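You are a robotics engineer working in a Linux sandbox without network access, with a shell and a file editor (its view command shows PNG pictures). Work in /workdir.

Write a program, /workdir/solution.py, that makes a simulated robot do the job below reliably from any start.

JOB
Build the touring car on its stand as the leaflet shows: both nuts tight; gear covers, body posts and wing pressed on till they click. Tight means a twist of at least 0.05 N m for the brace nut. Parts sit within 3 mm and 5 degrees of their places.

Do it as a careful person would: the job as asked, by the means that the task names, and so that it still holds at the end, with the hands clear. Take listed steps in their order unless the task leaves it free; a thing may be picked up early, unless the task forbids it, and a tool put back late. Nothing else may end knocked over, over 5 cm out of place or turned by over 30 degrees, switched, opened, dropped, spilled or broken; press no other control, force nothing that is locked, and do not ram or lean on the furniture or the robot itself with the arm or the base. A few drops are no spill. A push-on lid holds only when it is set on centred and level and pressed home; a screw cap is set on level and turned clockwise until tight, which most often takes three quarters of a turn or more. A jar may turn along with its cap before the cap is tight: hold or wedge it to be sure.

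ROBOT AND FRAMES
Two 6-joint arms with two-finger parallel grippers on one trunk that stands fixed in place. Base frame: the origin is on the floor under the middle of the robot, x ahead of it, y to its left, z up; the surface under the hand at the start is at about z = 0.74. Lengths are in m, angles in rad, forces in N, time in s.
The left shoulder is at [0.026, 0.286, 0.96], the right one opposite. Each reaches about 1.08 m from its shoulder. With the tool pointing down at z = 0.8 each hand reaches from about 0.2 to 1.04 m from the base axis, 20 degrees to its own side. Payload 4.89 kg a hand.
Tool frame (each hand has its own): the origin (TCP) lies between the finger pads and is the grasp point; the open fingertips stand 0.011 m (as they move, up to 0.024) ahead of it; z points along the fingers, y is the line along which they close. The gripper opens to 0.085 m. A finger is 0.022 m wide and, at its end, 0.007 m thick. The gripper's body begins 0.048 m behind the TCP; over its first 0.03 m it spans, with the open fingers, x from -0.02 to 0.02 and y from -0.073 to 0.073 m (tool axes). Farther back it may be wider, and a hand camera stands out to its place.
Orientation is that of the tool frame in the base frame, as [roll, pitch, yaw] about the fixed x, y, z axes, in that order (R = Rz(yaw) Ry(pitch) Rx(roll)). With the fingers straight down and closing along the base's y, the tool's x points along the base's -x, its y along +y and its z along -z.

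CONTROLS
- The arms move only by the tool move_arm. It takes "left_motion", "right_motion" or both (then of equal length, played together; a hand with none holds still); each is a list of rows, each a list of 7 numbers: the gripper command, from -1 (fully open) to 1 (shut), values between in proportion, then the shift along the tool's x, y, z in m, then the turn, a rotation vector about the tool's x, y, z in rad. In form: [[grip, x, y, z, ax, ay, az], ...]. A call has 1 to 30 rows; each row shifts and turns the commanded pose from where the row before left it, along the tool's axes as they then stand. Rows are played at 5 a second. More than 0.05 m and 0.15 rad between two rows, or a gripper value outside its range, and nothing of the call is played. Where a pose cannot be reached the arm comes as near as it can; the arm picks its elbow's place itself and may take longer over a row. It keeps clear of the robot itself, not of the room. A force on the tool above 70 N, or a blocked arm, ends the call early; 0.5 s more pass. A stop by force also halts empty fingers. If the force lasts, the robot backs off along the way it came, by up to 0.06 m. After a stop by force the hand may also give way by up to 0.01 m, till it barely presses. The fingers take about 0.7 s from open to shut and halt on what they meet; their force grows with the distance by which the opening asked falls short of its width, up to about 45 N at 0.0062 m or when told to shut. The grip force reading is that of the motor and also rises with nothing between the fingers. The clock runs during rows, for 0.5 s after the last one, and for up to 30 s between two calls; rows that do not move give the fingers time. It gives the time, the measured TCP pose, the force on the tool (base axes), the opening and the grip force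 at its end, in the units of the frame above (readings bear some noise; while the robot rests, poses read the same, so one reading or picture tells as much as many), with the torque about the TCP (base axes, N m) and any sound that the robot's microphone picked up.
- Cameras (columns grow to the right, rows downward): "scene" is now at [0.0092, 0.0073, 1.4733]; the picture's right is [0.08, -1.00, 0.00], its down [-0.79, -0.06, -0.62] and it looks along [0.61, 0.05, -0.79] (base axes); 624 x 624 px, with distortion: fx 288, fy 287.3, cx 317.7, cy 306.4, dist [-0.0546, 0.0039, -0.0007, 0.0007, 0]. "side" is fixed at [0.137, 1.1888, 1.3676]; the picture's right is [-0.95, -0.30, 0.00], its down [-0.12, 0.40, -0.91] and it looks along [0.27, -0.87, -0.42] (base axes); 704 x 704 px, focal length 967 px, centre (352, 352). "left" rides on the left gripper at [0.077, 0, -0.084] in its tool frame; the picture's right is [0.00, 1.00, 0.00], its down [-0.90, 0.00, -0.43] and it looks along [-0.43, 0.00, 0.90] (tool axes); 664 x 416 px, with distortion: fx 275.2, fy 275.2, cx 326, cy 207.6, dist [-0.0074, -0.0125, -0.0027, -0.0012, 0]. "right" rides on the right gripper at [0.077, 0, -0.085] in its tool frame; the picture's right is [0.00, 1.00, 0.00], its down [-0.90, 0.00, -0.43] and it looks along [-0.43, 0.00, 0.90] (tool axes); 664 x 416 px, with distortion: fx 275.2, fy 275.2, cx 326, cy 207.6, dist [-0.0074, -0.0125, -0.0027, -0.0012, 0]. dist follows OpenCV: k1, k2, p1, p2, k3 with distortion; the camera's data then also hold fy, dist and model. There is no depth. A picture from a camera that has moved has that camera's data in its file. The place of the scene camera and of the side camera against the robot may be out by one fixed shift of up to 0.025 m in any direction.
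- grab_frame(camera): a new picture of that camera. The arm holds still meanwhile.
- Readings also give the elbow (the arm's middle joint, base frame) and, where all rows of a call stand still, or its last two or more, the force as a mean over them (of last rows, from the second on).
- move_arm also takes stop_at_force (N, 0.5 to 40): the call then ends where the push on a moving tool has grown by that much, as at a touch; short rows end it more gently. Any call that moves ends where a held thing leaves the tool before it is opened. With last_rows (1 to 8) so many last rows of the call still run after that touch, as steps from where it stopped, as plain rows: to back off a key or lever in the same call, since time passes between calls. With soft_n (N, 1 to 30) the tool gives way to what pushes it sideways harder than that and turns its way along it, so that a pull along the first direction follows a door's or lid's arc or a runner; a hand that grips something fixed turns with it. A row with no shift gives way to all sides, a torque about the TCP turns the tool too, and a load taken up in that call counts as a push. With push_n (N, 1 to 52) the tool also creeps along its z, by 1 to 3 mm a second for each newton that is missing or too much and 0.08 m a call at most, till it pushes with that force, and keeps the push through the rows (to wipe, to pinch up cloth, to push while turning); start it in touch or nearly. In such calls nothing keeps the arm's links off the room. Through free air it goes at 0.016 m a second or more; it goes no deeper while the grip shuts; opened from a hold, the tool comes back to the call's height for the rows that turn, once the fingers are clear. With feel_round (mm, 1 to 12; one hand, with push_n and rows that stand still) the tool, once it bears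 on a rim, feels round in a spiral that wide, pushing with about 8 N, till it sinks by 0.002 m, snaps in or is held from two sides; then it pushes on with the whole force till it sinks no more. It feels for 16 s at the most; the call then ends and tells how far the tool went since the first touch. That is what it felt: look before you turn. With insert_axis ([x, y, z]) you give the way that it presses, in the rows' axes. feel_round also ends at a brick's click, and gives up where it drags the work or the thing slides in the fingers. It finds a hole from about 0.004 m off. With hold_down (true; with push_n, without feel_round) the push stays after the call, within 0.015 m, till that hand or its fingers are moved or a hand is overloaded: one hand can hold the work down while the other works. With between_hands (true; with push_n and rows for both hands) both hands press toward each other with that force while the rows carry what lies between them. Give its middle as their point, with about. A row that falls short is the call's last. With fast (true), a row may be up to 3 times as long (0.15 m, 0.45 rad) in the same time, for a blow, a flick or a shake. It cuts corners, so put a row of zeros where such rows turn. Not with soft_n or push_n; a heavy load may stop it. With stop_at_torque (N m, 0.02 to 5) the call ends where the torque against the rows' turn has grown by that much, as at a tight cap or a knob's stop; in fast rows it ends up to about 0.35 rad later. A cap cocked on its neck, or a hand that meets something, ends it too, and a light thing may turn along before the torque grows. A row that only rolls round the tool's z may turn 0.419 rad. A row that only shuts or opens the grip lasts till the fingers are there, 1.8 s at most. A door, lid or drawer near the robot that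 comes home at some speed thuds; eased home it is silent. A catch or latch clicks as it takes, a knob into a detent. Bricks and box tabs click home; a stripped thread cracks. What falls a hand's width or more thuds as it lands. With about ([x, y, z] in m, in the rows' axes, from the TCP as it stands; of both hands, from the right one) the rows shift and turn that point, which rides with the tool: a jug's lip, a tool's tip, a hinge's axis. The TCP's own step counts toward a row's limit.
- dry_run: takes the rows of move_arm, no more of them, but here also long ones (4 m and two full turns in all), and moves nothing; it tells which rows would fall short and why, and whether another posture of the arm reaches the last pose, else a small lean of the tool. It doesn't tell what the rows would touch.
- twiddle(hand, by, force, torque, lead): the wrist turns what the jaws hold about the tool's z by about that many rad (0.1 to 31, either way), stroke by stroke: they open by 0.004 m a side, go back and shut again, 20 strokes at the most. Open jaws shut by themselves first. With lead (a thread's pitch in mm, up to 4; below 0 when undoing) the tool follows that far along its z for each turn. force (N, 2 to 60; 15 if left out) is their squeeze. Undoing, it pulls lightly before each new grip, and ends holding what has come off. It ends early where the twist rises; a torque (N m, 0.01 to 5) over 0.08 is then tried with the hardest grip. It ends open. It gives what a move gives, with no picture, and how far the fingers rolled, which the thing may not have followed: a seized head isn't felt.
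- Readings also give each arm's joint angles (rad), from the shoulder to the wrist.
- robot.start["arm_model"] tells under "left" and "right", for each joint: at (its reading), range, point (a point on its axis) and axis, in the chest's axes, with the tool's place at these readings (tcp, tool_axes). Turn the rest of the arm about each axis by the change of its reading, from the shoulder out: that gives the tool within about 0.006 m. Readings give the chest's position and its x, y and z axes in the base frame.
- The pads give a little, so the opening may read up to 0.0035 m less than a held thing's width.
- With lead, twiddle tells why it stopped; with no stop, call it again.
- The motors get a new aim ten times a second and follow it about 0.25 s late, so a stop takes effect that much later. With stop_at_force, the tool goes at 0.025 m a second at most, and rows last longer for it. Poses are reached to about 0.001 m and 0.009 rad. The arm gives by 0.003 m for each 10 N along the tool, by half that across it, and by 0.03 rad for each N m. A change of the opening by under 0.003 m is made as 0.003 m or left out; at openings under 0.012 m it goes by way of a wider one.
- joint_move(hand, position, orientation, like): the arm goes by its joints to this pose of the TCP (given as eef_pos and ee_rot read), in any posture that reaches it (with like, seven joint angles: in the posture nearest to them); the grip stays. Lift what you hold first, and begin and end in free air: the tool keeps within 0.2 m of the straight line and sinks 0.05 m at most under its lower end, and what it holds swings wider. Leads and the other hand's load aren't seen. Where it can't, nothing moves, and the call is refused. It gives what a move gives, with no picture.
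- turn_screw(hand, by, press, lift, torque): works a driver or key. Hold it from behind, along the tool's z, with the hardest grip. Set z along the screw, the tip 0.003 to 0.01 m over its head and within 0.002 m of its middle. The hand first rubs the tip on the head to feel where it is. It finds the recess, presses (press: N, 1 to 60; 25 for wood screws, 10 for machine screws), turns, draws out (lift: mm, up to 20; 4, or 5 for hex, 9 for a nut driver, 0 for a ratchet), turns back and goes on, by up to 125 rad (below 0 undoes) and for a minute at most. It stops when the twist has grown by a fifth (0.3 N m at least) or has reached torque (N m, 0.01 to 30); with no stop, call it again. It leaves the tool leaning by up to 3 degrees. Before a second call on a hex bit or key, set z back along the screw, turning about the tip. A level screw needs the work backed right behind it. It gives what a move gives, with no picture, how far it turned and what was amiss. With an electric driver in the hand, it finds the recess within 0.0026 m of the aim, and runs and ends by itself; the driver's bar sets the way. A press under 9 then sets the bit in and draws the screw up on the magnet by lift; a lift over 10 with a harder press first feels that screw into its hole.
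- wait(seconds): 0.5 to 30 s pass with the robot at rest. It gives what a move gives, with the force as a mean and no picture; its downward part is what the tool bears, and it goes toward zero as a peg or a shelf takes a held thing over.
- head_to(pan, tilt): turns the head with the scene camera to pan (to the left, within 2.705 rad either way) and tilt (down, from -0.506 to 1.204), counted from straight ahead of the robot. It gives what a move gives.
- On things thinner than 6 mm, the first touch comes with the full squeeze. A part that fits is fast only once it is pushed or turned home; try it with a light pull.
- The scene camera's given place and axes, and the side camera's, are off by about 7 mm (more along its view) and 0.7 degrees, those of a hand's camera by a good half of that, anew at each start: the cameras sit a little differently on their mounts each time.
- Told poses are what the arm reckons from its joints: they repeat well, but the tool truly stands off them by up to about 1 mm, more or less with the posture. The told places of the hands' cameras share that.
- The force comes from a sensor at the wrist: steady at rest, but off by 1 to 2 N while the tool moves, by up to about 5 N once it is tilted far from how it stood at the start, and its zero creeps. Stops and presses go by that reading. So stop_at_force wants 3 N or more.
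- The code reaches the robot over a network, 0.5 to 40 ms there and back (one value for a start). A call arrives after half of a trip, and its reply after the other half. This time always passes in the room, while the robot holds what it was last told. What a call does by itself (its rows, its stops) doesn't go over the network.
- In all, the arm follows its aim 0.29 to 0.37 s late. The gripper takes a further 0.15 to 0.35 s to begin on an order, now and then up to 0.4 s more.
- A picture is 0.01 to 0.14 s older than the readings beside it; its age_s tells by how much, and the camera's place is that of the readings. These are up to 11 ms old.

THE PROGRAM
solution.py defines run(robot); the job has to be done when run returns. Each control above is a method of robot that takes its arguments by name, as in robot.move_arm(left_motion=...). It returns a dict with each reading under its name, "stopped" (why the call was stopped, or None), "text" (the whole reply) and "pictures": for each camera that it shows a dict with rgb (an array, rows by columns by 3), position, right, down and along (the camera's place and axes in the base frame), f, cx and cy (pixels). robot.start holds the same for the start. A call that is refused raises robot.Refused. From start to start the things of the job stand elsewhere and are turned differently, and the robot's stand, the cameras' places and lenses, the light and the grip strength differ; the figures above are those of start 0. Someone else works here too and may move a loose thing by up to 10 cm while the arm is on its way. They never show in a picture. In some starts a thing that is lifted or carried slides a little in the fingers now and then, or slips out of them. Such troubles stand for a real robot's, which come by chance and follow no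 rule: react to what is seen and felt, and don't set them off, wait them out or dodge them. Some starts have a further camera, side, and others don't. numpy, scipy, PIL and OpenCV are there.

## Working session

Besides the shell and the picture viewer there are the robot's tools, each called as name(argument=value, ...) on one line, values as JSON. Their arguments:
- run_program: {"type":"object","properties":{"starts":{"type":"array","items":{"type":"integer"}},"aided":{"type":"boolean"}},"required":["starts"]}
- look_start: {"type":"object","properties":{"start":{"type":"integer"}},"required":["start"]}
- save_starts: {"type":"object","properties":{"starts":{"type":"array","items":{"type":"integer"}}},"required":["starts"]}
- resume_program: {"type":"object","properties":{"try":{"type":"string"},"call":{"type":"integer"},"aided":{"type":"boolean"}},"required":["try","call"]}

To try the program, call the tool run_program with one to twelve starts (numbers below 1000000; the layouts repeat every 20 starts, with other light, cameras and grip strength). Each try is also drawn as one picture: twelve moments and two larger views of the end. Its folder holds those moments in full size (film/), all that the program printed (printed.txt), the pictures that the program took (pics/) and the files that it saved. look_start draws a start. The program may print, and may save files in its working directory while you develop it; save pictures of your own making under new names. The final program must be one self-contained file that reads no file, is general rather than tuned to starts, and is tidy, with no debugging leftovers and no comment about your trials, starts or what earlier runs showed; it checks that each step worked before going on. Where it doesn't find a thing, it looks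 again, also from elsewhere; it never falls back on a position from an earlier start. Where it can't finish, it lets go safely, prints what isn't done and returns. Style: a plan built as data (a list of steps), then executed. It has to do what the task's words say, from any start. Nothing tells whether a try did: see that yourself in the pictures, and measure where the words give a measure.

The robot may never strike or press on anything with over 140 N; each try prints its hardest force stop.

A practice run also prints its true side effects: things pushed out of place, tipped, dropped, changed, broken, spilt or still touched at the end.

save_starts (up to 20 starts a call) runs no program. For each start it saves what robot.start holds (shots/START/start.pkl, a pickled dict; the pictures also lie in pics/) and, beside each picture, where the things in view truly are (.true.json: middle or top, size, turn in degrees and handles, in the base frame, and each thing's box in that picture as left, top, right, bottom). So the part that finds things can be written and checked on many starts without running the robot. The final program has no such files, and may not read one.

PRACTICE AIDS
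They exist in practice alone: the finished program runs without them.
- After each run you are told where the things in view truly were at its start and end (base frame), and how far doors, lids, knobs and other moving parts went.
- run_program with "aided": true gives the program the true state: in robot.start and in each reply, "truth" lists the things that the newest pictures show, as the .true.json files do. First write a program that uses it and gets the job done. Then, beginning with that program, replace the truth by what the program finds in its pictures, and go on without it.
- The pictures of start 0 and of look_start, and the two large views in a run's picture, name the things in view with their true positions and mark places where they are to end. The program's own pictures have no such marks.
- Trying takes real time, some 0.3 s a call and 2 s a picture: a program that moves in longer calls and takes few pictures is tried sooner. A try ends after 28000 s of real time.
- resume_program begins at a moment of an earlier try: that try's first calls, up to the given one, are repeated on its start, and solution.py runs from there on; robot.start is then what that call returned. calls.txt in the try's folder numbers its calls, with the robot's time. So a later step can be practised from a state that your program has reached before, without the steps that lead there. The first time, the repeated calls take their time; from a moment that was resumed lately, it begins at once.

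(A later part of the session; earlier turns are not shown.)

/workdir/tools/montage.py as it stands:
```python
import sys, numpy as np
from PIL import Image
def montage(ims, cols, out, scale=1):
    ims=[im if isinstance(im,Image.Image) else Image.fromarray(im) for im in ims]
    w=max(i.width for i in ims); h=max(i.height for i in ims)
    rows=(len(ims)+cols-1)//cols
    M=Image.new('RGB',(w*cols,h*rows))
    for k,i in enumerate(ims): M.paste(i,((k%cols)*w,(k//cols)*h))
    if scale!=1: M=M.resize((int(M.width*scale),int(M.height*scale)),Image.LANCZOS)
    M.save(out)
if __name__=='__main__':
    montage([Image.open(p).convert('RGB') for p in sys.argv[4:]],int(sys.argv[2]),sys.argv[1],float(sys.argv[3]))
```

```bash
cd /workdir && cat src/h_build.py src/z_plan.py src/x_debug.py
```

```text
# ---------------------------------------------------------------------------
# Building
# ---------------------------------------------------------------------------

ATTEMPTS = 12
SEARCH_WIDTHS = (3, 4, 5)
SUNK = 2.2  # a part that is felt to be less high than this over its seat has gone in
NUT_TORQUE = 0.1  # N m
NUT_TURN = 25  # a nut can't be tight before it has turned this far
PRESS_FORCE = 45


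@dataclass(eq=False)
class Seat:
    """Where a part belongs in the car's frame. It begins to engage at the entry height over that place, and
    rests proud of it until it is screwed or pressed home. push is the force with which it may feel for its way
    and sunk how high it then is at most, once it is in. dodge is a level offset at which the part has to come
    down to the entry height."""
    name: str
    at: tuple
    entry: float
    proud: float = 0
    push: float = 8
    sunk: float = SUNK
    screwed: bool = False
    dodge: tuple = (0, 0)

    def __post_init__(self):
        self.kind = KINDS[self.name]
        self.poses = equivalents(self.kind, pose_of(self.at))
        over = (self.entry + 3) * Z
        self.way = [over] + [over + (*self.dodge, rise) for rise in (0, 25)] * any(self.dodge)


@dataclass(eq=False)
class Step:
    """The seats that one step of the leaflet fills. Parts that click home are then pressed with both hands at
    once, so that the chassis doesn't tip: each spot is a place on its centre line (x, z) and the slope there."""
    title: str
    seats: list
    spots: tuple = ()


class Builder(Scout):
    """Takes the parts and fits them to the car."""

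    def __init__(self, robot):
        super().__init__(robot)
        self.filled, self.clicks = {}, 0

    def refit_car(self, views):
        """Follows the chassis, which lies loose on its stand."""
        bench, hand = self.bench, views[0].hand
        others = bench.things()[2:] + hand.held(hand.pose)
        car, agreement = fit(CHASSIS, bench.car, views, (3, 3, 1, 0.005, 0.005, 0.02), others, reaches=(7, 5, 3, 2, 1.5, 1.5))
        note('    car', offset(bench.car, car)[:3], offset(bench.car, car)[3:] / DEG, agreement.mean(), len(agreement))  #dbg
        if agreement.sum() > 40:
            bench.car = car

    def refit_load(self, view):
        """Measures how far along the pads the part sits."""
        load, tool = view.hand.load, view.hand.pose
        shape, taken, things = load.part.kind.shape, tool @ load.taken, self.bench.things()
        if load.part.kind.soft:
            shape = squashed(shape, inverse(load.taken), (view.hand.opening + 0.7) / load.grasp.width)
            pose, agreement = fit(shape, taken, [view], (0.5, 1.2, 0.02, 1e-3, 1e-3, 0.04), things, tool[:3, :3], (8, 6, 4, 3, 2, 1.5))
        else:
            pose, agreement = fit(shape, taken, [view], (0.5, 0.1, 0.02, 1e-3, 1e-3, 1e-3), things, tool[:3, :3])
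        note('    load', slid(load.part.kind, tool, taken, pose), agreement.mean(), len(agreement))  #dbg
        keep('load ' + load.part.kind.name, [view], [(load.part.kind.shape, pose), (load.part.kind.shape, taken), (CHASSIS, self.bench.car)])  #dbg
        load.pose = inverse(tool) @ pose

    def confirm(self, view, part, expected, fussy):
        """The pose of a part after a last look from just above it."""
        kind, things = part.kind, self.bench.things(but=part)
        likeness = Likeness(kind.shape, kind.key, [view], things, moved(expected, kind.shape.middle))
        fits = [fit(kind.shape, start, [view], (2, 2, 0.01, 1e-4, 1e-4, 0.05), things, reaches=(6, 4, 3, 2, 1.5))
                for start in (expected, likeness.climb(expected, (8, 4, 2), (0, 1, 5))[1])]
        pose, agreement = max(fits, key=lambda pair: likeness(pair[0]) + pair[1].mean() + 0.15 * (pair is fits[0]))
        note('    before grasp', [(moved(p, kind.shape.middle) - moved(expected, kind.shape.middle), misfit(kind, p, expected)[1] / DEG, w.mean(), likeness(p)) for p, w in fits])  #dbg
        keep('grasp ' + kind.name, [view], [(kind.shape, pose), (kind.shape, expected)])  #dbg
        if likeness(pose) + 2 * agreement.mean() < (1.0 if fussy else 0.6) or misfit(kind, pose, expected)[0] > 3:
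            raise Trouble(f'the {kind.name} is no longer where it was')
        return pose

    def take(self, part, move, fussy):
        """Grasps the part and lifts it."""
        hand, grasp, name = move.hand, move.grasp, part.kind.name
        self.travel(hand, backed(move.pose @ grasp.tool), move.opening)
        pose = self.confirm(hand.look(), part, move.pose, fussy)
        tool = pose @ grasp.tool
        hand.settle(backed(tool))
        stopped = hand.creep(hand.corrected(tool), 5, step=4)
        if stopped and np.linalg.norm(hand.pose[:3, 3] - tool[:3, 3]) > 2.5:
            raise Trouble(f'the fingers met something at the {name}', tool)
        hand.settle(tool)
        error = offset(hand.pose, tool)
        hand.grip(grasp.width - 8)
        note('    gripped', hand.opening, 'of', grasp.width, 'off', error[:3], error[3:] / DEG, hand.force)  #dbg
        if not hand.asked + 1.5 < hand.opening < grasp.width + 2:
            hand.grip(move.opening)
            raise Trouble(f'the fingers did not close well on the {name}', tool)
        taken = nudged(np.eye(4), error * [1, 0, 1, 0, 1, 0]) @ inverse(grasp.tool)
        hand.load, part.pose = Load(part, grasp, taken, taken), None
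        for way in [move.pull] * bool(move.pull.any()) + [12 * Z]:
            hand.creep(shifted(hand.aim, way), 12, step=4)
        self.rise(hand)
        self.refit_load(hand.look())

    def let_go(self, hand, opening):
        """Opens the fingers and draws them back; gives the pose in which the part was left."""
        pose, hand.load = hand.pose @ hand.load.pose, None
        hand.grip(opening)
        hand.creep(backed(hand.aim), 8, still=1)
        return pose

    def lay_down(self, hand, target, opening):
        part = hand.load.part
        self.travel(hand, shifted(target, 15 * Z) @ inverse(hand.load.pose))
        self.refit_load(hand.look())
        tool = target @ inverse(hand.load.pose)
        if hand.creep(shifted(tool, 5 * Z), 6, step=3) or hand.creep(shifted(hand.corrected(tool), -1.5 * Z), 3, step=1):
            hand.follow([shifted(hand.aim, 0.7 * Z)])
        pose = self.let_go(hand, opening)
        note('    laid', where(self.bench, part.kind, pose))  #dbg
        part.pose = shifted(pose, (self.bench.level(pose[:3, 3]) - lowest([(part.kind.shape, pose)])) * Z)

    def insert(self, hand, seat, target):
        """Lowers the held part into its seat, and feels round for the way in where it meets the rim."""
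        bench, load = self.bench, hand.load

        def tool(way):
            return bench.car @ shifted(target, way) @ inverse(load.pose)

        def height():
            return (inverse(bench.car) @ hand.pose @ load.pose)[2, 3] - seat.at[2] - seat.proud

        self.travel(hand, tool(seat.way[-1] + 2 * Z))
        for way in seat.way[-2::-1]:
            hand.creep(tool(way), 5, step=3)
        for reach in SEARCH_WIDTHS:
            view = hand.look()
            self.refit_car([view])
            self.refit_load(view)
            hand.settle(tool(seat.way[0]))
            top = hand.aim
            hand.creep(shifted(hand.corrected(tool(seat.proud * Z)), -3 * Z), 3, step=1.5)
            note('    down', height(), 'off', offset(tool(np.zeros(3)), hand.pose)[3:] / DEG, (inverse(bench.car) @ hand.pose @ load.pose)[:2, 3] - seat.at[:2], hand.force)  #dbg
            if height() < 0.8:
                return
            hand.feel(reach, seat.push)
            note('    felt', height(), 'off', offset(tool(np.zeros(3)), hand.pose)[3:] / DEG, (inverse(bench.car) @ hand.pose @ load.pose)[:2, 3] - seat.at[:2])  #dbg
            if height() < (seat.sunk if reach < SEARCH_WIDTHS[-1] else max(seat.sunk, SUNK)):
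                return
            hand.creep(shifted(hand.aim, (top[2, 3] - hand.aim[2, 3] + 1) * Z), 10, step=3, still=1)
        raise Trouble(f'the {seat.name} does not go into its seat', tool(np.zeros(3)))

    def screw(self, hand, seat):
        """Turns the nut down its stud, centring the fingers on it anew for each series of strokes.
        Tells whether it got tight."""
        opening, turned, hand.load = hand.load.grasp.width + 8, 0, None
        for _ in range(7):
            hand.grip(opening)
            self.refit_car([hand.look()])
            height = 5.5 + seat.proud * max(0, 1 - turned / 40) + tip_reach(opening)
            upright = swing(hand.aim[:3, 2], -self.bench.car[:3, 2]) @ hand.aim[:3, :3]
            goal = pose_of(moved(self.bench.car, seat.at) + height * Z, upright)
            note('    centre', goal[:3, 3] - hand.pose[:3, 3])  #dbg
            hand.settle(goal)
            rolled, tight = hand.twiddle(31, NUT_TORQUE)
            turned += rolled
            note('    twiddle', rolled, tight, hand.text.split('strokes')[-1].split())  #dbg
            if tight and turned > NUT_TURN:
                break
        hand.grip(opening)
        hand.creep(backed(hand.aim), 8, still=1)
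        return tight and turned > NUT_TURN

    def inspect(self, hand, part, seated, views):
        """Measures a part that should have the seated pose in the car's frame, by these views and two more.
        Gives its true pose in that frame, or None if it doesn't show."""
        kind, bench = part.kind, self.bench
        views = views + self.close_views(kind.shape, bench.car @ seated, bench.things(but=part), hand)
        self.refit_car(views)
        due, things = bench.car @ seated, bench.things(but=part)
        likeness = Likeness(kind.shape, kind.key, views, things, moved(due, kind.shape.middle))
        starts = [due] + sweep(kind.shape, [shifted(due, 3 * Z)], grid((5, 1), (5, 1), (5, 1)), views, things, 2)
        fits = [fit(kind.shape, start, views, (2, 2, 2, 0.04, 0.04, 0.04), things) for start in starts]
        pose, agreement = max(fits, key=lambda pair: likeness(pair[0]) + 2 * pair[1].mean() + 0.15 * (pair is fits[0]))
        note('    seated', [(moved(inverse(bench.car) @ p, kind.shape.middle) - moved(seated, kind.shape.middle), misfit(kind, p, due)[1] / DEG, w.mean(), likeness(p)) for p, w in fits])  #dbg
        keep('seat ' + kind.name, views, [(kind.shape, pose), (kind.shape, due), (CHASSIS, bench.car)])  #dbg
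        return inverse(bench.car) @ pose if likeness(pose) + 2 * agreement.mean() > 0.75 else None

    def check_seat(self, hand, part, seat, seated):
        """Looks whether the part has stayed in its seat."""
        pose = self.inspect(hand, part, seated, [hand.look()])
        distance, angle = (math.inf, 0) if pose is None else misfit(part.kind, pose, seated)
        if distance > (5 if seat.screwed else 1.7 if seat.proud else 2.4) or angle > 4 * DEG + 1.5 / part.kind.shape.radius:
            self.loosen(part, pose, seat)
            raise Trouble(f'the {seat.name} is not in its seat')

    def loosen(self, part, pose, seat):
        """Counts the part as lying loose near the seat, at that pose in the car's frame if it is known."""
        part.pose, part.fitted = None if pose is None else self.bench.car @ pose, False
        part.last_seen = moved(self.bench.car, seat.at)

    def recover(self, hand):
        """Frees the hand after a failure: what it holds goes onto a free place."""
        if hand.load:
            load, bench = hand.load, self.bench
            kind, things = load.part.kind, bench.obstacles()
            hand.creep(shifted(hand.aim, 20 * Z), 10, step=3)
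            places, top = free_places(bench, kind, things), (hand.pose @ load.pose)[2, :3]
            for up in sorted(kind.ups, key=lambda up: kind.apart(up, top)):
                for _, target, opening in restings(bench, things, places, hand, kind, load.grasp, up):
                    return self.lay_down(hand, target, opening)
            raise Lost(f'there is no place to lay the {kind.name} down')
        self.rise(hand)

    def next_part(self, seat):
        """A loose part that lies where the seated one is to be, or else the nearest that fits the seat."""
        bench, place = self.bench, moved(self.bench.car, seat.at)
        seated, chassis = [(seat.kind.shape, bench.car @ seat.poses[0])], [(CHASSIS, bench.car)]
        loose = [part for part in bench.parts if not part.fitted]
        for part in loose:
            if part.pose is not None and part.kind is not seat.kind:
                if gap(part.kind.shape, part.pose, seated, 20) < gap(part.kind.shape, part.pose, chassis, 23) - 3:
                    return part
        spots = {part: part.last_seen if part.pose is None else part.pose[:3, 3] for part in loose if part.kind is seat.kind}
        return min(spots, key=lambda part: math.inf if spots[part] is None else np.linalg.norm(spots[part] - place))

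    def fill(self, seat, fussy):
        """Makes one move toward filling the seat."""
        part = self.next_part(seat)
        self.locate(part)
        planner, fits = Planner(self.bench, self.hands, part), part.kind is seat.kind
        move = fits and planner.to_seat(seat, fussy) or planner.aside() or fits and planner.to_seat(seat, False)
        if not move:
            raise Trouble(f'the fingers can not get at the {part.kind.name}')
        note('  move', describe(move))  #dbg
        hand = move.hand
        self.take(part, move, fussy)
        if move.aside:
            return self.lay_down(hand, move.target, move.release)
        self.insert(hand, seat, move.target)
        seated = shifted(move.target, seat.proud * Z)
        self.loosen(part, seated, seat)
        if not seat.screwed:
            self.let_go(hand, move.release)
            self.check_seat(hand, part, seat, seated)
        elif not self.screw(hand, seat):
            self.check_seat(hand, part, seat, seated)
            raise Lost('the nut does not get tight')
        part.pose, part.fitted, self.filled[seat] = move.target, True, part

    def push_together(self, aims):
        rows = {f'{hand.side}_motion': hand.rows([aim] * 3) for hand, aim in zip(self.hands, aims)}
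        reply = self.hands[0].robot.move_arm(**rows)
        for hand in self.hands:
            hand.read(reply)
            hand.aim = hand.pose if reply['stopped'] else hand.aim
        self.clicks += reply['text'].count('snap')
        note('    press', [(hand.pose[:3, 3], hand.force) for hand in self.hands], heard(reply))  #dbg

    def press(self, step):
        """Presses the step's parts home, ever harder till each has clicked."""
        bench, tools = self.bench, {}
        for hand, (x, z, slope) in zip(self.hands, sorted(step.spots, key=lambda spot: -spot[0] * bench.car[1, 0])):
            facing = DOWN @ turn(Z, math.pi * (x > 0))
            tools[hand] = bench.car @ pose_of((x, 0, z), turn(Y, -slope * DEG) @ facing) @ pose_of(-tip_reach(0) * Z)
        for number, hand in enumerate(sorted(self.hands, key=lambda hand: hand.sign * hand.aim[1, 3])):
            self.travel(hand, shifted(tools[hand], 8 * Z), 0, alone=number == 0)
        idle = [hand.force for hand in self.hands]
        for hand in self.hands:
            hand.creep(shifted(hand.aim, -12 * Z), 3, step=1.5)
            note('    touch', hand.side, hand.pose[:3, 3] - tools[hand][:3, 3], hand.force)  #dbg
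        rest = [hand.aim for hand in self.hands]
        for _ in range(14):
            pushes = [hand.force - zero for hand, zero in zip(self.hands, idle)]
            if self.clicks < len(step.seats) and max(push[2] for push in pushes) < PRESS_FORCE:
                self.push_together([shifted(hand.aim, push * [0.15, 0.15, 0] - 2.5 * Z) for hand, push in zip(self.hands, pushes)])
        self.push_together(rest)
        self.push_together([shifted(aim, 25 * Z) for aim in rest])
        for hand in self.hands:
            self.park(hand)
        if self.clicks < len(step.seats):
            self.check_home(step)

    def check_home(self, step):
        """Looks which of the step's parts stands proud, if any; its seat then counts as empty again."""
        poses = {seat: self.inspect(None, self.filled[seat], self.filled[seat].pose, []) for seat in step.seats}
        heights = {seat: math.inf if pose is None else pose[2, 3] - seat.at[2] for seat, pose in poses.items()}
        seat = max(heights, key=heights.get)
        if heights[seat] > 1:
            self.loosen(self.filled.pop(seat), poses[seat], seat)
            raise Trouble(f'the {seat.name} has not clicked home')

    def carry_out(self, step):
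        """Does a step of the plan; after a failure it frees the hands and tries again."""
        tries, failed, self.clicks = collections.Counter(), False, 0
        while (seat := next((seat for seat in step.seats if seat not in self.filled), None)) or step.spots:
            tries[seat] += 1
            if tries[seat] > ATTEMPTS:
                raise Lost('it has failed too often')
            try:
                for hand in self.hands if failed else ():
                    self.recover(hand)
                failed = False
                if not seat:
                    return self.press(step)
                note(seat.name, seat.at)  #dbg
                self.fill(seat, fussy=tries[seat] <= 4)
            except Lost:
                raise
            except Trouble as trouble:
                print(f'Trying again: {trouble}.')
                self.bench.mishaps += [trouble.tool] * (trouble.tool is not None)
                failed = True

    def leave(self):
        """Lays down what is still held and takes the hands clear."""
        for hand in self.hands if self.bench else ():
            self.recover(hand)
            self.park(hand)
# ---------------------------------------------------------------------------
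# The leaflet
# ---------------------------------------------------------------------------

PLAN = [
    Step('battery', [Seat('battery', (14, -35, 22), entry=6)]),
    Step('battery brace', [Seat('brace', (14, -35, 41), entry=12)]),
    Step('brace nuts', [Seat('nut', (x, -35, 45), entry=8, proud=4.5, push=5, screwed=True) for x in (-32, 60)]),
    Step('speed control', [Seat('control', (-16.5, 33, 22), entry=6)]),
    Step('steering servo', [Seat('servo', (-55.3, 33, 22), entry=6)]),
    Step('receiver', [Seat('receiver', (-56, -35, 22), entry=6)]),
    Step('motor', [Seat('motor', (30, 27.1, 41.6), entry=14)]),
    Step('axles', [Seat('axle', (x, 0, 41.6), entry=18) for x in (-100, 100)]),
    Step('drive shaft', [Seat('shaft', (0, 0, 41.5), entry=15)]),
    Step('gear covers', [Seat('cover', (x, 0, 46.75), entry=5, proud=2, sunk=-1.1) for x in (-100, 100)],
         spots=((-100, 59.25, 0), (100, 59.25, 0))),
    Step('top deck', [Seat('deck', (0, 0, 61.5), entry=13, push=4, sunk=3)]),
    Step('body posts', [Seat('post', (x, 0, 64.5), entry=10, proud=2, push=5) for x in (-131, 131)],
         spots=((-131, 96.5, 0), (131, 96.5, 0))),
    Step('wing', [Seat('wing', (152, 0, 51), entry=11, proud=2, push=5)], spots=((-95, 64.5, 0), (155, 80.7, 10))),
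    Step('bumper', [Seat('bumper', (-151.5, 0, 22), entry=18, push=5, dodge=(-6, 0))]),
]


def run(robot):
    builder, to_do = Builder(robot), list(PLAN)
    watch(robot, builder)  #dbg
    try:
        builder.take_stock()
        while to_do:
            builder.carry_out(to_do[0])
            to_do.pop(0)
        print('The car is built.')
    except (Trouble, robot.Refused) as trouble:
        print(f'Stopped: {trouble}. Not done: {", ".join(step.title for step in to_do)}.')
    finally:  #dbg
        store()  #dbg
    try:
        builder.leave()
    except (Trouble, robot.Refused) as trouble:
        print(f'The hands could not be taken clear: {trouble}.')
    last_look(builder)  #dbg
import pickle, time, copy
STATE = dict(clock=0, calls=0, log=[], file=None, builder=None, truth={})
def fmt(v):
    if isinstance(v, (float, np.floating)): return f'{v:.2f}' if abs(v) < 10 else f'{v:.1f}'
    if isinstance(v, np.ndarray): return '[' + ' '.join(f'{x:.1f}' for x in v.ravel()) + ']'
    if isinstance(v, (list, tuple)): return '(' + ' '.join(fmt(x) for x in v) + ')'
    return str(v)
def note(*a):
    if STATE['file']: print(f"{STATE['calls']:4d} {STATE['clock']:5.0f}", *map(fmt, a), file=STATE['file'], flush=True)
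def heard(reply): return [l for l in reply['text'].split('\n') if 'heard' in l or 'stopped' in l]
def where(bench, kind, pose):
    p = inverse(bench.mat) @ pose
    return moved(p, kind.shape.middle), round(angle_between(p[:3, 2], Z) / DEG), round(heading(p) / DEG)
def slid(kind, tool, a, b):
    a, b = inverse(tool) @ a, inverse(tool) @ b
    return moved(b, kind.shape.middle) - moved(a, kind.shape.middle), rotvec(b @ inverse(a))[1] / DEG
def describe(m):
    g = m.grasp.tool; tip = g[:3, 3] + g[:3, 2] * tip_reach(m.grasp.width)
    return (f"{m.hand.side} {'aside' if m.aside else 'seat'} c{m.grasp.cost:.1f} w{m.grasp.width:.0f}+{m.opening - m.grasp.width:.0f}/{m.release - m.grasp.width:.0f}"
            f" tip{fmt(tip)} lean {lean(m.pose @ g) / DEG:.0f}/{lean(m.target @ g) / DEG:.0f} pull {np.linalg.norm(m.pull):.0f}")
def shape_name(shape):
    return 'CHASSIS' if shape is CHASSIS else 'FIXTURES' if shape is FIXTURES else [n for n, s in SHAPES.items() if s is shape][0]
def keep(tag, views, items):
    b = STATE['builder']
    if b is None: return
    if len(STATE['log']) % 10 == 9: store(False)
    STATE['log'].append(dict(tag=tag, call=STATE['calls'], views=[v.info for v in views], items=[(shape_name(s), p) for s, p in items],
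        car=b.bench.car, mat=b.bench.mat, parts=[(p.kind.name, p.pose, p.fitted) for p in b.bench.parts],
        hands={h.side: dict(mount=h.mount, told_mount=h.told_mount, mat_colour=h.mat_colour, pose=h.pose, asked=h.asked) for h in b.hands}))
def store(say=True):
    pickle.dump(dict(log=STATE['log'], truth=STATE['truth'], start={k: v for k, v in STATE['start'].items()}), open('log.pkl', 'wb'))
    if say: note('cpu', time.process_time(), 'real', time.time() - STATE['t0'])
def watch(robot, builder):
    STATE.update(file=open('notes.txt', 'w'), builder=builder, start=robot.start, t0=time.time())
    class Spy:
        start, Refused = robot.start, robot.Refused
        def __getattr__(self, name):
            def call(**k):
                r = getattr(robot, name)(**k); STATE['calls'] += 1; STATE['clock'] = r.get('clock', STATE['clock'])
                if name == 'grab_frame' and 'truth' in r: STATE['truth'][STATE['calls']] = r['truth']
                return r
            return call
    for h in builder.hands: h.robot = Spy()
    old = View.__init__
    def init(self, picture, hand):
        old(self, picture, hand)
        self.info = dict(call=STATE['calls'], side=hand.side, opening=hand.opening, picture={k: v for k, v in picture.items() if k != 'rgb'})
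    View.__init__ = init
    import builtins
    def tee(*a, **k):
        builtins.print(*a, **k)
        if 'file' not in k: note('!!', *a)
    globals()['print'] = tee
def last_look(builder):
    try:
        c = builder.bench.car[:3, 3] + 50 * Z; h = builder.hands[0]
        keep('end', builder.look_from(h, [builder.outlook(h, c, b, s, 250) for b, s in ((0, 45), (0, 0), (-60, 45))]), builder.bench.things())
        builder.park(h)
    except Exception as e:
        note('last look failed', repr(e))
    finally:
        store()
```

View /workdir/start0/pics/000_scene.png

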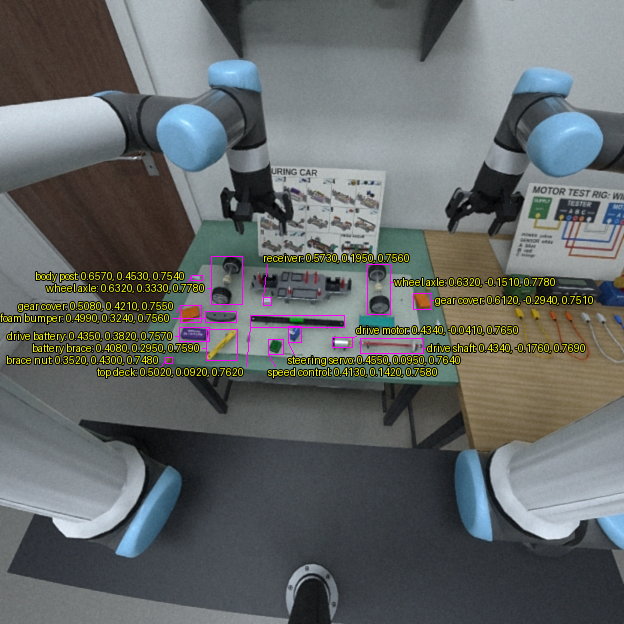

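```bash
cd /workdir && cat tools/dev.py tools/ov.py tools/build.py; ls runs | tail -30; ls runs/019_start205; cat tmp/sl.py tmp/st2.py
```

```text
import sys,pickle,time
sys.path.insert(0,'/workdir/tools')
import numpy as np
from PIL import Image, ImageDraw
from montage import montage
from show import bright
np.set_printoptions(precision=2,suppress=True,linewidth=170)
G={}
def loadsrc(*names):
    global G
    G=sys._getframe(1).f_globals
    for n in names: exec(compile(open(f'/workdir/src/{n}.py').read(),n,'exec'),G)
def overlay(view,items,scale=3,box=None,rot=True,col=(0,255,255),text=None):
    g=G
    im=Image.fromarray(bright(np.where(view.clear[...,None],view.rgb,view.rgb//2+np.array([40,0,0],np.uint8)))); im=im.resize((int(im.width*scale),int(im.height*scale)),Image.BICUBIC); d=ImageDraw.Draw(im); allp=[]
    for shape,pose in items:
        local=g['inverse'](view.pose)@pose
        idx=shape.edges_seen(g['inverse'](local)[:3,3]); px=view.project(g['moved'](local,shape.traces[idx])); allp.append(px)
        for u,v in (px+0.5)*scale: d.point([u,v],fill=col) if scale<2.5 else d.rectangle([u-0.7,v-0.7,u+0.2,v+0.2],fill=col)
    if isinstance(box,(int,float)):
        p=allp[0]; c=(p.min(0)+p.max(0))/2; box=(c[0]-box,c[1]-box*.8,c[0]+box,c[1]+box*.8)
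    if box is not None: im=im.crop([int(b*scale) for b in box])
    im=im.rotate(180) if rot else im
    if text: ImageDraw.Draw(im).text((3,3),text,fill=(255,255,0))
    return im
NAMES={'battery brace':'brace','body post':'post','brace nut':'nut','drive battery':'battery','drive motor':'motor','drive shaft':'shaft','foam bumper':'bumper','gear cover':'cover','receiver':'receiver','speed control':'control','steering servo':'servo','top deck':'deck','wheel axle':'axle'}
def load(k,mounts=None):
    D=pickle.load(open(f'/workdir/data/s{k}.pkl','rb'))
    class R: start=D['start']
    hands={s:G['Hand'](R,s) for s in('left','right')}
    for s,h in hands.items():
        h.calibrated=False
        if mounts is not None: h.mount=mounts[k][s]; h.calibrated=True
    V=[]
    for r in D['log']:
        v=G['View'](r['pic'],hands[r['cam']]); v.tag=r['tag']; V.append(v)
    car=G['pose_of'](D['C'],G['turn'](G['Z'],-np.pi/2))
    if mounts is not None:
      for h in hands.values():
        g=np.array([(x,y,0) for x in range(-345,345,8) for y in range(-240,90,8)],float); c=[]
        for v in V:
            if v.hand is h: px=v.pixels(G['moved'](car,g)); px=np.rint(px[v.shows(px)]).astype(int); c.append(v.rgb[px[:,1],px[:,0]])
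        c=np.vstack(c).astype(float); c=c[c[:,1]>np.percentile(c[:,1],40)]; t=np.median(c/c[:,1:2],axis=0)
        h.mat_colour=(t*np.percentile(c[:,1],30)).astype(np.float32)
    return D,hands,V
def plane_offsets(shape,obs,reach=1.5,least=60,thr=0.0):
    g=G; n=len(shape.planes); ys=[];ws=[]
    import scipy.sparse as sp
    I=[];J=[];V=[];k=0
    for pose,v,others in obs:
        idx=g['edges_in_view'](shape,pose,v,others)
        if not len(idx): continue
        A,w,s=g['edge_rows'](shape,pose,v,idx,reach)
        ok=shape.owner[idx]>=0; A,w,s,idx=A[ok],w[ok],s[ok],idx[ok]
        M=np.stack([shape.normals_a[idx],shape.normals_b[idx],shape.tangents[idx]],1)
        c=np.einsum('ni,nij->nj',A[:,:3],np.linalg.inv(M))[:,:2]
        for q in range(2): I.append(k+np.arange(len(idx))); J.append(shape.plane_ids[idx,q]); V.append(c[:,q])
        k+=len(idx); ys.append(w); ws.append(s*s/(s*s+100))
    A=sp.csr_matrix((np.concatenate(V),(np.concatenate(I),np.concatenate(J))),shape=(k,n)); y=np.concatenate(ys); w0=np.concatenate(ws)
    fp=list(shape.first_plane)+[n]; B=[];lab=[]
    for si in range(len(shape.solids)):
        N=shape.planes[fp[si]:fp[si+1],:3]
        if len(N)>16:
            ax=[a for a in range(3) if len(np.unique(shape.solids[si].corners[:,a].round(3)))<7][0]
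            side=np.abs(N[:,ax])<0.99
            cols=[(f'c{"xyz"[a]}',N[:,a]*side) for a in range(3) if a!=ax]+[('dia',side*0.5),('lo',-1.0*(N[:,ax]<-.99)),('hi',1.0*(N[:,ax]>.99))]
        else:
            cols=[]
            for q,nn in enumerate(N):
                a=np.abs(nn).argmax(); e=np.zeros(len(N))
                if abs(nn[a])>.999: e[q]=np.sign(nn[a]); cols.append((f'{"xyz"[a]}={-shape.planes[fp[si]+q,3]*np.sign(nn[a]):.1f}',e))
                else: e[q]=1; cols.append((f'n{nn.round(1).tolist()}'.replace(' ',''),e))
            cols.sort(key=lambda c:c[0])
        for l,e in cols:
            b=np.zeros(n); b[fp[si]:fp[si+1]]=e; B.append(b); lab.append((si,l))
    A=A@sp.csr_matrix(np.array(B).T); x=np.zeros(A.shape[1])
    for it in range(6):
        w=w0/(1+((y-A@x)/0.7)**2)**2; H=(A.T@sp.diags(w)@A).toarray(); x=np.linalg.solve(H+20*np.eye(len(x)),A.T@(w*y))
    for si,s in enumerate(shape.solids):
        t=' '.join(f'{l}:{x[q]:+.1f}' for q,(sj,l) in enumerate(lab) if sj==si and H[q,q]>least and abs(x[q])>=thr)
        if t: print(si,s.colour[:3],s.corners.mean(0).round().astype(int).tolist(),t)
ALL=('a_geom','b_shapes','c_kinds','d_hand','c_view','e_find','f_grasp','g_scout','h_build','x_debug','z_plan')
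class Run:
    """A logged try: entries with their views."""
    def __init__(s,name):
        import glob
        s.dir=glob.glob(f'/workdir/runs/{name}')[0]; D=pickle.load(open(s.dir+'/log.pkl','rb')); s.log=D['log']; s.start=D['start']; s.truth=D.get('truth',{})
        files=sorted((f for f in glob.glob(s.dir+'/pics/*.png') if not f.split('/')[-1].startswith('000')),key=lambda f:int(f.split('/')[-1].split('_')[0]))
        calls=[int(l.split()[0]) for l in open(s.dir+'/calls.txt') if 'grab_frame' in l]; assert len(calls)==len(files),(len(calls),len(files)); s.files=dict(zip(calls,files))
    def shape(s,n): return G[n] if n in('CHASSIS','FIXTURES') else G['SHAPES'][n]
    def hands(s,e):
        out={}
        for side,h in e['hands'].items():
            H=G['Hand'](s,side); H.mount,H.mat_colour,H.pose,H.asked=h['mount'],h['mat_colour'],h['pose'],h['asked']; H.aim=H.pose; H.calibrated=True; out[side]=H
        return out
    def views(s,e):
        hands=s.hands(e); V=[]
        for v in e['views']:
            h=hands[v['side']]; h.opening=v['opening']
            V.append(G['View'](dict(v['picture'],rgb=np.array(Image.open(s.files[v['call']]).convert('RGB'))),h))
        return V
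    def items(s,e): return [(s.shape(n),p) for n,p in e['items']]
    def bench(s,e):
        b=G['Bench'](e['car']); b.mat=e['mat']
        for part,(n,p,f) in zip(b.parts,e['parts']): part.pose,part.fitted=p,f
        return b
    def find(s,tag,lo=0,hi=1e9): return [e for e in s.log if e['tag'].startswith(tag) and lo<=e['call']<=hi]
# ov.py run scale box call[:items]...
import sys; sys.path.insert(0,'/workdir/tools')
from dev import *
loadsrc(*ALL)
R=Run(sys.argv[1]); sc=float(sys.argv[2]); bx=float(sys.argv[3]) or None; ims=[]
for a in sys.argv[4:]:
    c,_,it=a.partition(':'); e=[e for e in R.log if e['call']==int(c)][-1]; items=R.items(e)
    items=[items[int(k)] for k in it.split(',') if k!='n'] if it else items[:1]
    for v in R.views(e)[:6]: ims.append(overlay(v,items,sc,bx,text=f"{c} {e['tag']} {v.hand.side}"))
n=max(1,int(1400//ims[0].width)); W,H=ims[0].size; out=Image.new('RGB',(W*min(n,len(ims)),H*-(-len(ims)//n)))
for k,im in enumerate(ims): out.paste(im,(k%n*W,k//n*H))
out.save('/workdir/tmp/a.png')
import sys,re
final=len(sys.argv)>1
names=['a_geom','b_shapes','c_kinds','d_hand','c_view','e_find','f_grasp','g_scout','h_build']+([] if final else ['x_debug'])+['z_plan']
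text='\n\n\n'.join(open(f'/workdir/src/{n}.py').read().strip('\n') for n in names)+'\n'
if final: text=''.join(l for l in text.splitlines(True) if '#dbg' not in l)
open('/workdir/solution.py','w').write(text)
compile(text,'solution.py','exec'); print(len(text.splitlines()),'lines')
013_start4
014_start4
015_start4
016_start100
016_start101
016_start102
016_start106
016_start107
016_start109
016_start112
016_start113
016_start116
016_start119
017_start7
017_start8
018_start1
018_start7
018_start8
019_start202
019_start203
019_start205
019_start208
019_start210
019_start211
019_start212
019_start213
019_start214
019_start215
019_start217
019_start218
calls.txt
film
film.png
log.pkl
notes.txt
pics
printed.txt
solution.py
# in-hand truth against the program's belief
import sys,glob; sys.path.insert(0,'/workdir/tools')
from dev import *
loadsrc(*ALL)
thr=float(sys.argv[2])
for d in sorted(glob.glob(f'runs/{sys.argv[1]}*')):
    R=Run(d.split('/')[1]); n=0; out=[]
    for e in R.find('load'):
        name=e['tag'].split()[1]; kind=KINDS[name]; pose,taken=e['items'][0][1],e['items'][1][1]
        tool=e['hands'][e['views'][0]['side']]['pose']; c=moved(taken,kind.shape.middle)
        T=[t for t in R.truth.get(e['call'],[]) if NAMES.get(t['name'])==name]
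        if not T: continue
        t=min(T,key=lambda t:np.linalg.norm(np.array(t['centre'])*1000-c)); err=tool[:3,:3].T@(np.array(t['centre'])*1000-c)
        if np.linalg.norm(err)>60: continue
        n+=1; tilt=angle_between(taken[:3,2],Z)/DEG; yaw=(t['yaw']-heading(taken)/DEG+90)%180-90 if kind.spin is None or not kind.spin[2] else 0
        if np.abs(err).max()>thr or (abs(t['tilt']-tilt)>3 and (kind.spin is None or kind.spin[2])) or abs(yaw)>3:
            out.append(f"   {e['call']} {name} err{fmt(err)} fit{fmt(tool[:3,:3].T@(moved(pose,kind.shape.middle)-c))} tilt {t['tilt']}/{tilt:.0f} yaw {yaw:.0f}")
    print(d,n,len(out)); print(*out,sep='\n') if out else 0
import sys,glob,re,collections,numpy as np
np.set_printoptions(precision=1,suppress=True,linewidth=200)
num=lambda s:[float(x) for x in re.findall(r'-?\d+\.?\d*',s)]
S=collections.defaultdict(lambda:collections.defaultdict(list))
for f in sorted(glob.glob(f'runs/{sys.argv[1]}*/notes.txt')):
    key=None; k=f.split('start')[1].split('/')[0]
    for l in open(f):
        t=l[11:].rstrip()
        if re.match(r'^[a-z]+ \(',t): key=t; first=True
        elif t.strip().startswith('down'):
            v=num(t)
            if first: S[key]['down'].append([v[0],v[4],v[5]])
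            first=False; S[key]['seq'].append(f'{k}:{v[0]:.1f}' )
        elif t.strip().startswith('felt'):
            v=num(t); S[key]['felt'].append([v[0],v[4],v[5]]); S[key]['seq'][-1]+=f'>{v[0]:.1f}({v[4]:.1f},{v[5]:.1f})'
        elif t.strip().startswith('seated'):
            v=np.array(num(t)).reshape(-1,6); b=v[np.argmax(v[:,5]+2*v[:,4]+0.15*(np.arange(len(v))==0))]; S[key]['seated'].append(b)
for key,d in S.items():
    if len(sys.argv)>2 and not any(w in key for w in sys.argv[2:]): continue
    D=np.array(d['down']); s=np.array(d['seated']).reshape(-1,6)
    print(key,f"n={len(D)} direct {np.mean(D[:,0]<0.8):.0%} h={np.median(D[D[:,0]<0.8,0]) if (D[:,0]<0.8).any() else 0:.1f}", 'seated med',np.median(s[:,:4],0) if len(s) else '', 'max',np.abs(s[:,:4]).max(0) if len(s) else '', 'minscore',(s[:,5]+2*s[:,4]).min().round(2) if len(s) else '')
    print('     ',' '.join(x for x in d['seq'] if '>' in x))
```

```bash
cd /workdir && grep -n -E "^ *[0-9]+ +[0-9]+ [a-z]+ \(|car \[|!!|touch" runs/019_start205/notes.txt | cut -c1-150 | sed -n 1,140p
```

```text
22:  54   104 battery (14 -35 22)
28:  72   174     car [-0.2 -0.2 -0.1] [-0.1 0.0 0.1] 0.42 1313
31:  85   194     car [-0.3 -0.3 0.0] [-0.3 -0.0 -0.0] 0.45 7012
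33:  85   194 brace (14 -35 41)
39: 105   239     car [0.6 0.6 -0.1] [0.6 0.2 0.0] 0.50 1389
42: 116   260     car [0.1 -0.0 -0.0] [-0.2 -0.2 -0.1] 0.52 5617
44: 116   260 nut (-32 -35 45)
50: 136   306     car [-0.6 -0.5 0.1] [0.1 -0.0 0.0] 0.46 1627
53: 140   311     car [-0.8 0.1 0.4] [-0.1 -0.1 -0.4] 0.42 1504
56: 144   378     car [-0.7 -0.6 -0.1] [-0.0 -0.1 0.3] 0.43 2318
59: 147   443     car [-0.5 0.3 -0.0] [0.1 0.0 -0.4] 0.42 2341
62: 151   484 nut (60 -35 45)
68: 173   531     car [0.5 0.4 -0.3] [0.1 0.0 0.0] 0.51 1030
71: 177   535     car [0.2 0.3 -0.2] [-0.0 -0.0 -0.0] 0.52 966
74: 181   601     car [0.4 -0.2 0.4] [0.0 -0.2 0.1] 0.53 1206
77: 185   666     car [0.0 -0.2 -0.1] [-0.0 -0.0 0.2] 0.52 1213
80: 189   717 control (-16.5 33 22)
86: 210   756     car [-0.4 0.3 0.1] [0.4 0.5 -0.3] 0.52 844
89: 221   773     car [0.2 -0.2 -0.4] [-0.5 -0.1 0.1] 0.47 5021
91: 221   773 servo (-55.3 33 22)
97: 241   808     car [-0.2 -0.2 0.2] [0.3 -0.2 -0.0] 0.50 866
100: 252   824     car [0.3 0.0 0.1] [-0.1 0.0 -0.0] 0.51 3517
102: 252   824 receiver (-56 -35 22)
108: 272   877     car [-0.3 0.0 -0.5] [0.2 0.1 0.0] 0.45 882
111: 283   896     car [0.2 -0.0 0.2] [-0.5 0.3 0.0] 0.49 5037
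113: 283   896 motor (30 27.1 41.6)
119: 303   933     car [0.2 0.2 0.3] [-0.1 -0.4 -0.0] 0.48 1711
122: 314   951     car [0.1 -0.0 -0.0] [0.1 0.1 0.0] 0.49 4991
124: 314   951 axle (-100 0 41.6)
130: 335   992     car [-0.6 -0.5 -0.4] [-0.1 0.4 0.1] 0.47 1434
133: 346  1010     car [0.0 -0.1 0.0] [0.0 -0.1 0.0] 0.46 4452
135: 346  1010 axle (100 0 41.6)
141: 366  1050     car [0.8 0.6 0.3] [-0.1 -0.3 -0.1] 0.50 1212
144: 377  1071     car [-0.1 0.1 -0.2] [0.1 0.0 -0.0] 0.49 2667
146: 377  1071 shaft (0 0 41.5)
152: 395  1111     car [-0.3 -0.3 -0.2] [0.1 -0.1 0.0] 0.46 479
157: 407  1135     car [-0.3 0.3 0.7] [-0.1 0.1 0.0] 0.49 4239
159: 407  1135 cover (-100 0 46.8)
165: 427  1178     car [-0.6 -0.3 -0.6] [-0.2 -0.1 0.2] 0.45 686
170: 432  1190     car [0.1 -0.2 -0.1] [-0.0 -0.0 0.0] 0.46 696
175: 437  1201     car [-0.4 -0.2 -0.1] [0.0 0.0 0.0] 0.46 700
178: 448  1219     car [0.3 -0.1 0.4] [0.0 -0.0 -0.1] 0.46 3685
180: 448  1219 cover (100 0 46.8)
186: 469  1260     car [0.7 0.7 0.3] [0.0 -0.1 -0.1] 0.46 500
191: 481  1292     car [2.5 0.3 -0.0] [0.1 0.3 -0.4] 0.49 2824
193: 488  1312     touch left [-0.8 -0.0 0.8] [0.4 0.3 1.7]
194: 489  1314     touch right [0.2 0.2 1.0] [1.1 -1.2 0.2]
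202: 498  1331 deck (0 0 61.5)
208: 516  1368     car [-0.1 0.0 -0.7] [0.0 -0.0 0.2] 0.48 668
213: 527  1396     car [-0.5 -0.4 0.4] [0.1 -0.0 -0.2] 0.50 2925
215: 527  1396 post (-131 0 64.5)
223: 556  1457 post (-131 0 64.5)
231: 583  1513 post (-131 0 64.5)
237: 605  1551     car [0.1 0.2 -0.3] [-0.1 0.1 -0.0] 0.45 482
242: 617  1571     car [-0.4 -0.5 0.3] [-0.4 0.2 -0.1] 0.43 1614
244: 617  1571 post (131 0 64.5)
252: 643  1627 post (131 0 64.5)
258: 667  1674     car [-0.1 0.9 0.4] [0.1 -0.1 -0.1] 0.46 212
263: 679  1698     car [0.9 -0.4 -0.3] [0.3 0.0 1.6] 0.43 1500
265: 686  1715     touch left [1.9 1.0 1.4] [0.1 0.0 1.8]
266: 687  1717     touch right [0.1 0.1 2.3] [0.6 -0.1 0.4]
273: 695  1733 wing (152 0 51)
279: 716  1775     car [0.2 0.1 0.2] [-0.0 0.0 -0.3] 0.50 488
284: 728  1797     car [-0.1 0.1 -0.5] [-0.0 -0.2 -0.1] 0.49 1800
286: 734  1814     touch left [0.9 0.7 0.7] [-0.3 0.3 1.5]
287: 735  1816     touch right [0.6 0.1 2.6] [0.7 -0.4 -0.2]
294: 745  1834 bumper (-151.5 0 22)
300: 770  1884     car [-0.2 -0.5 -0.1] [-0.1 0.0 0.2] 0.49 477
305: 775  1892     car [-0.1 -0.0 0.0] [0.0 -0.1 0.3] 0.48 511
310: 780  1910     car [-0.9 -0.9 1.9] [-0.2 0.0 -0.4] 0.24 475
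315: 794  1943     car [-1.4 -0.0 -0.0] [-1.1 0.1 0.9] 0.46 1563
317: 794  1943 !! The car is built.
```

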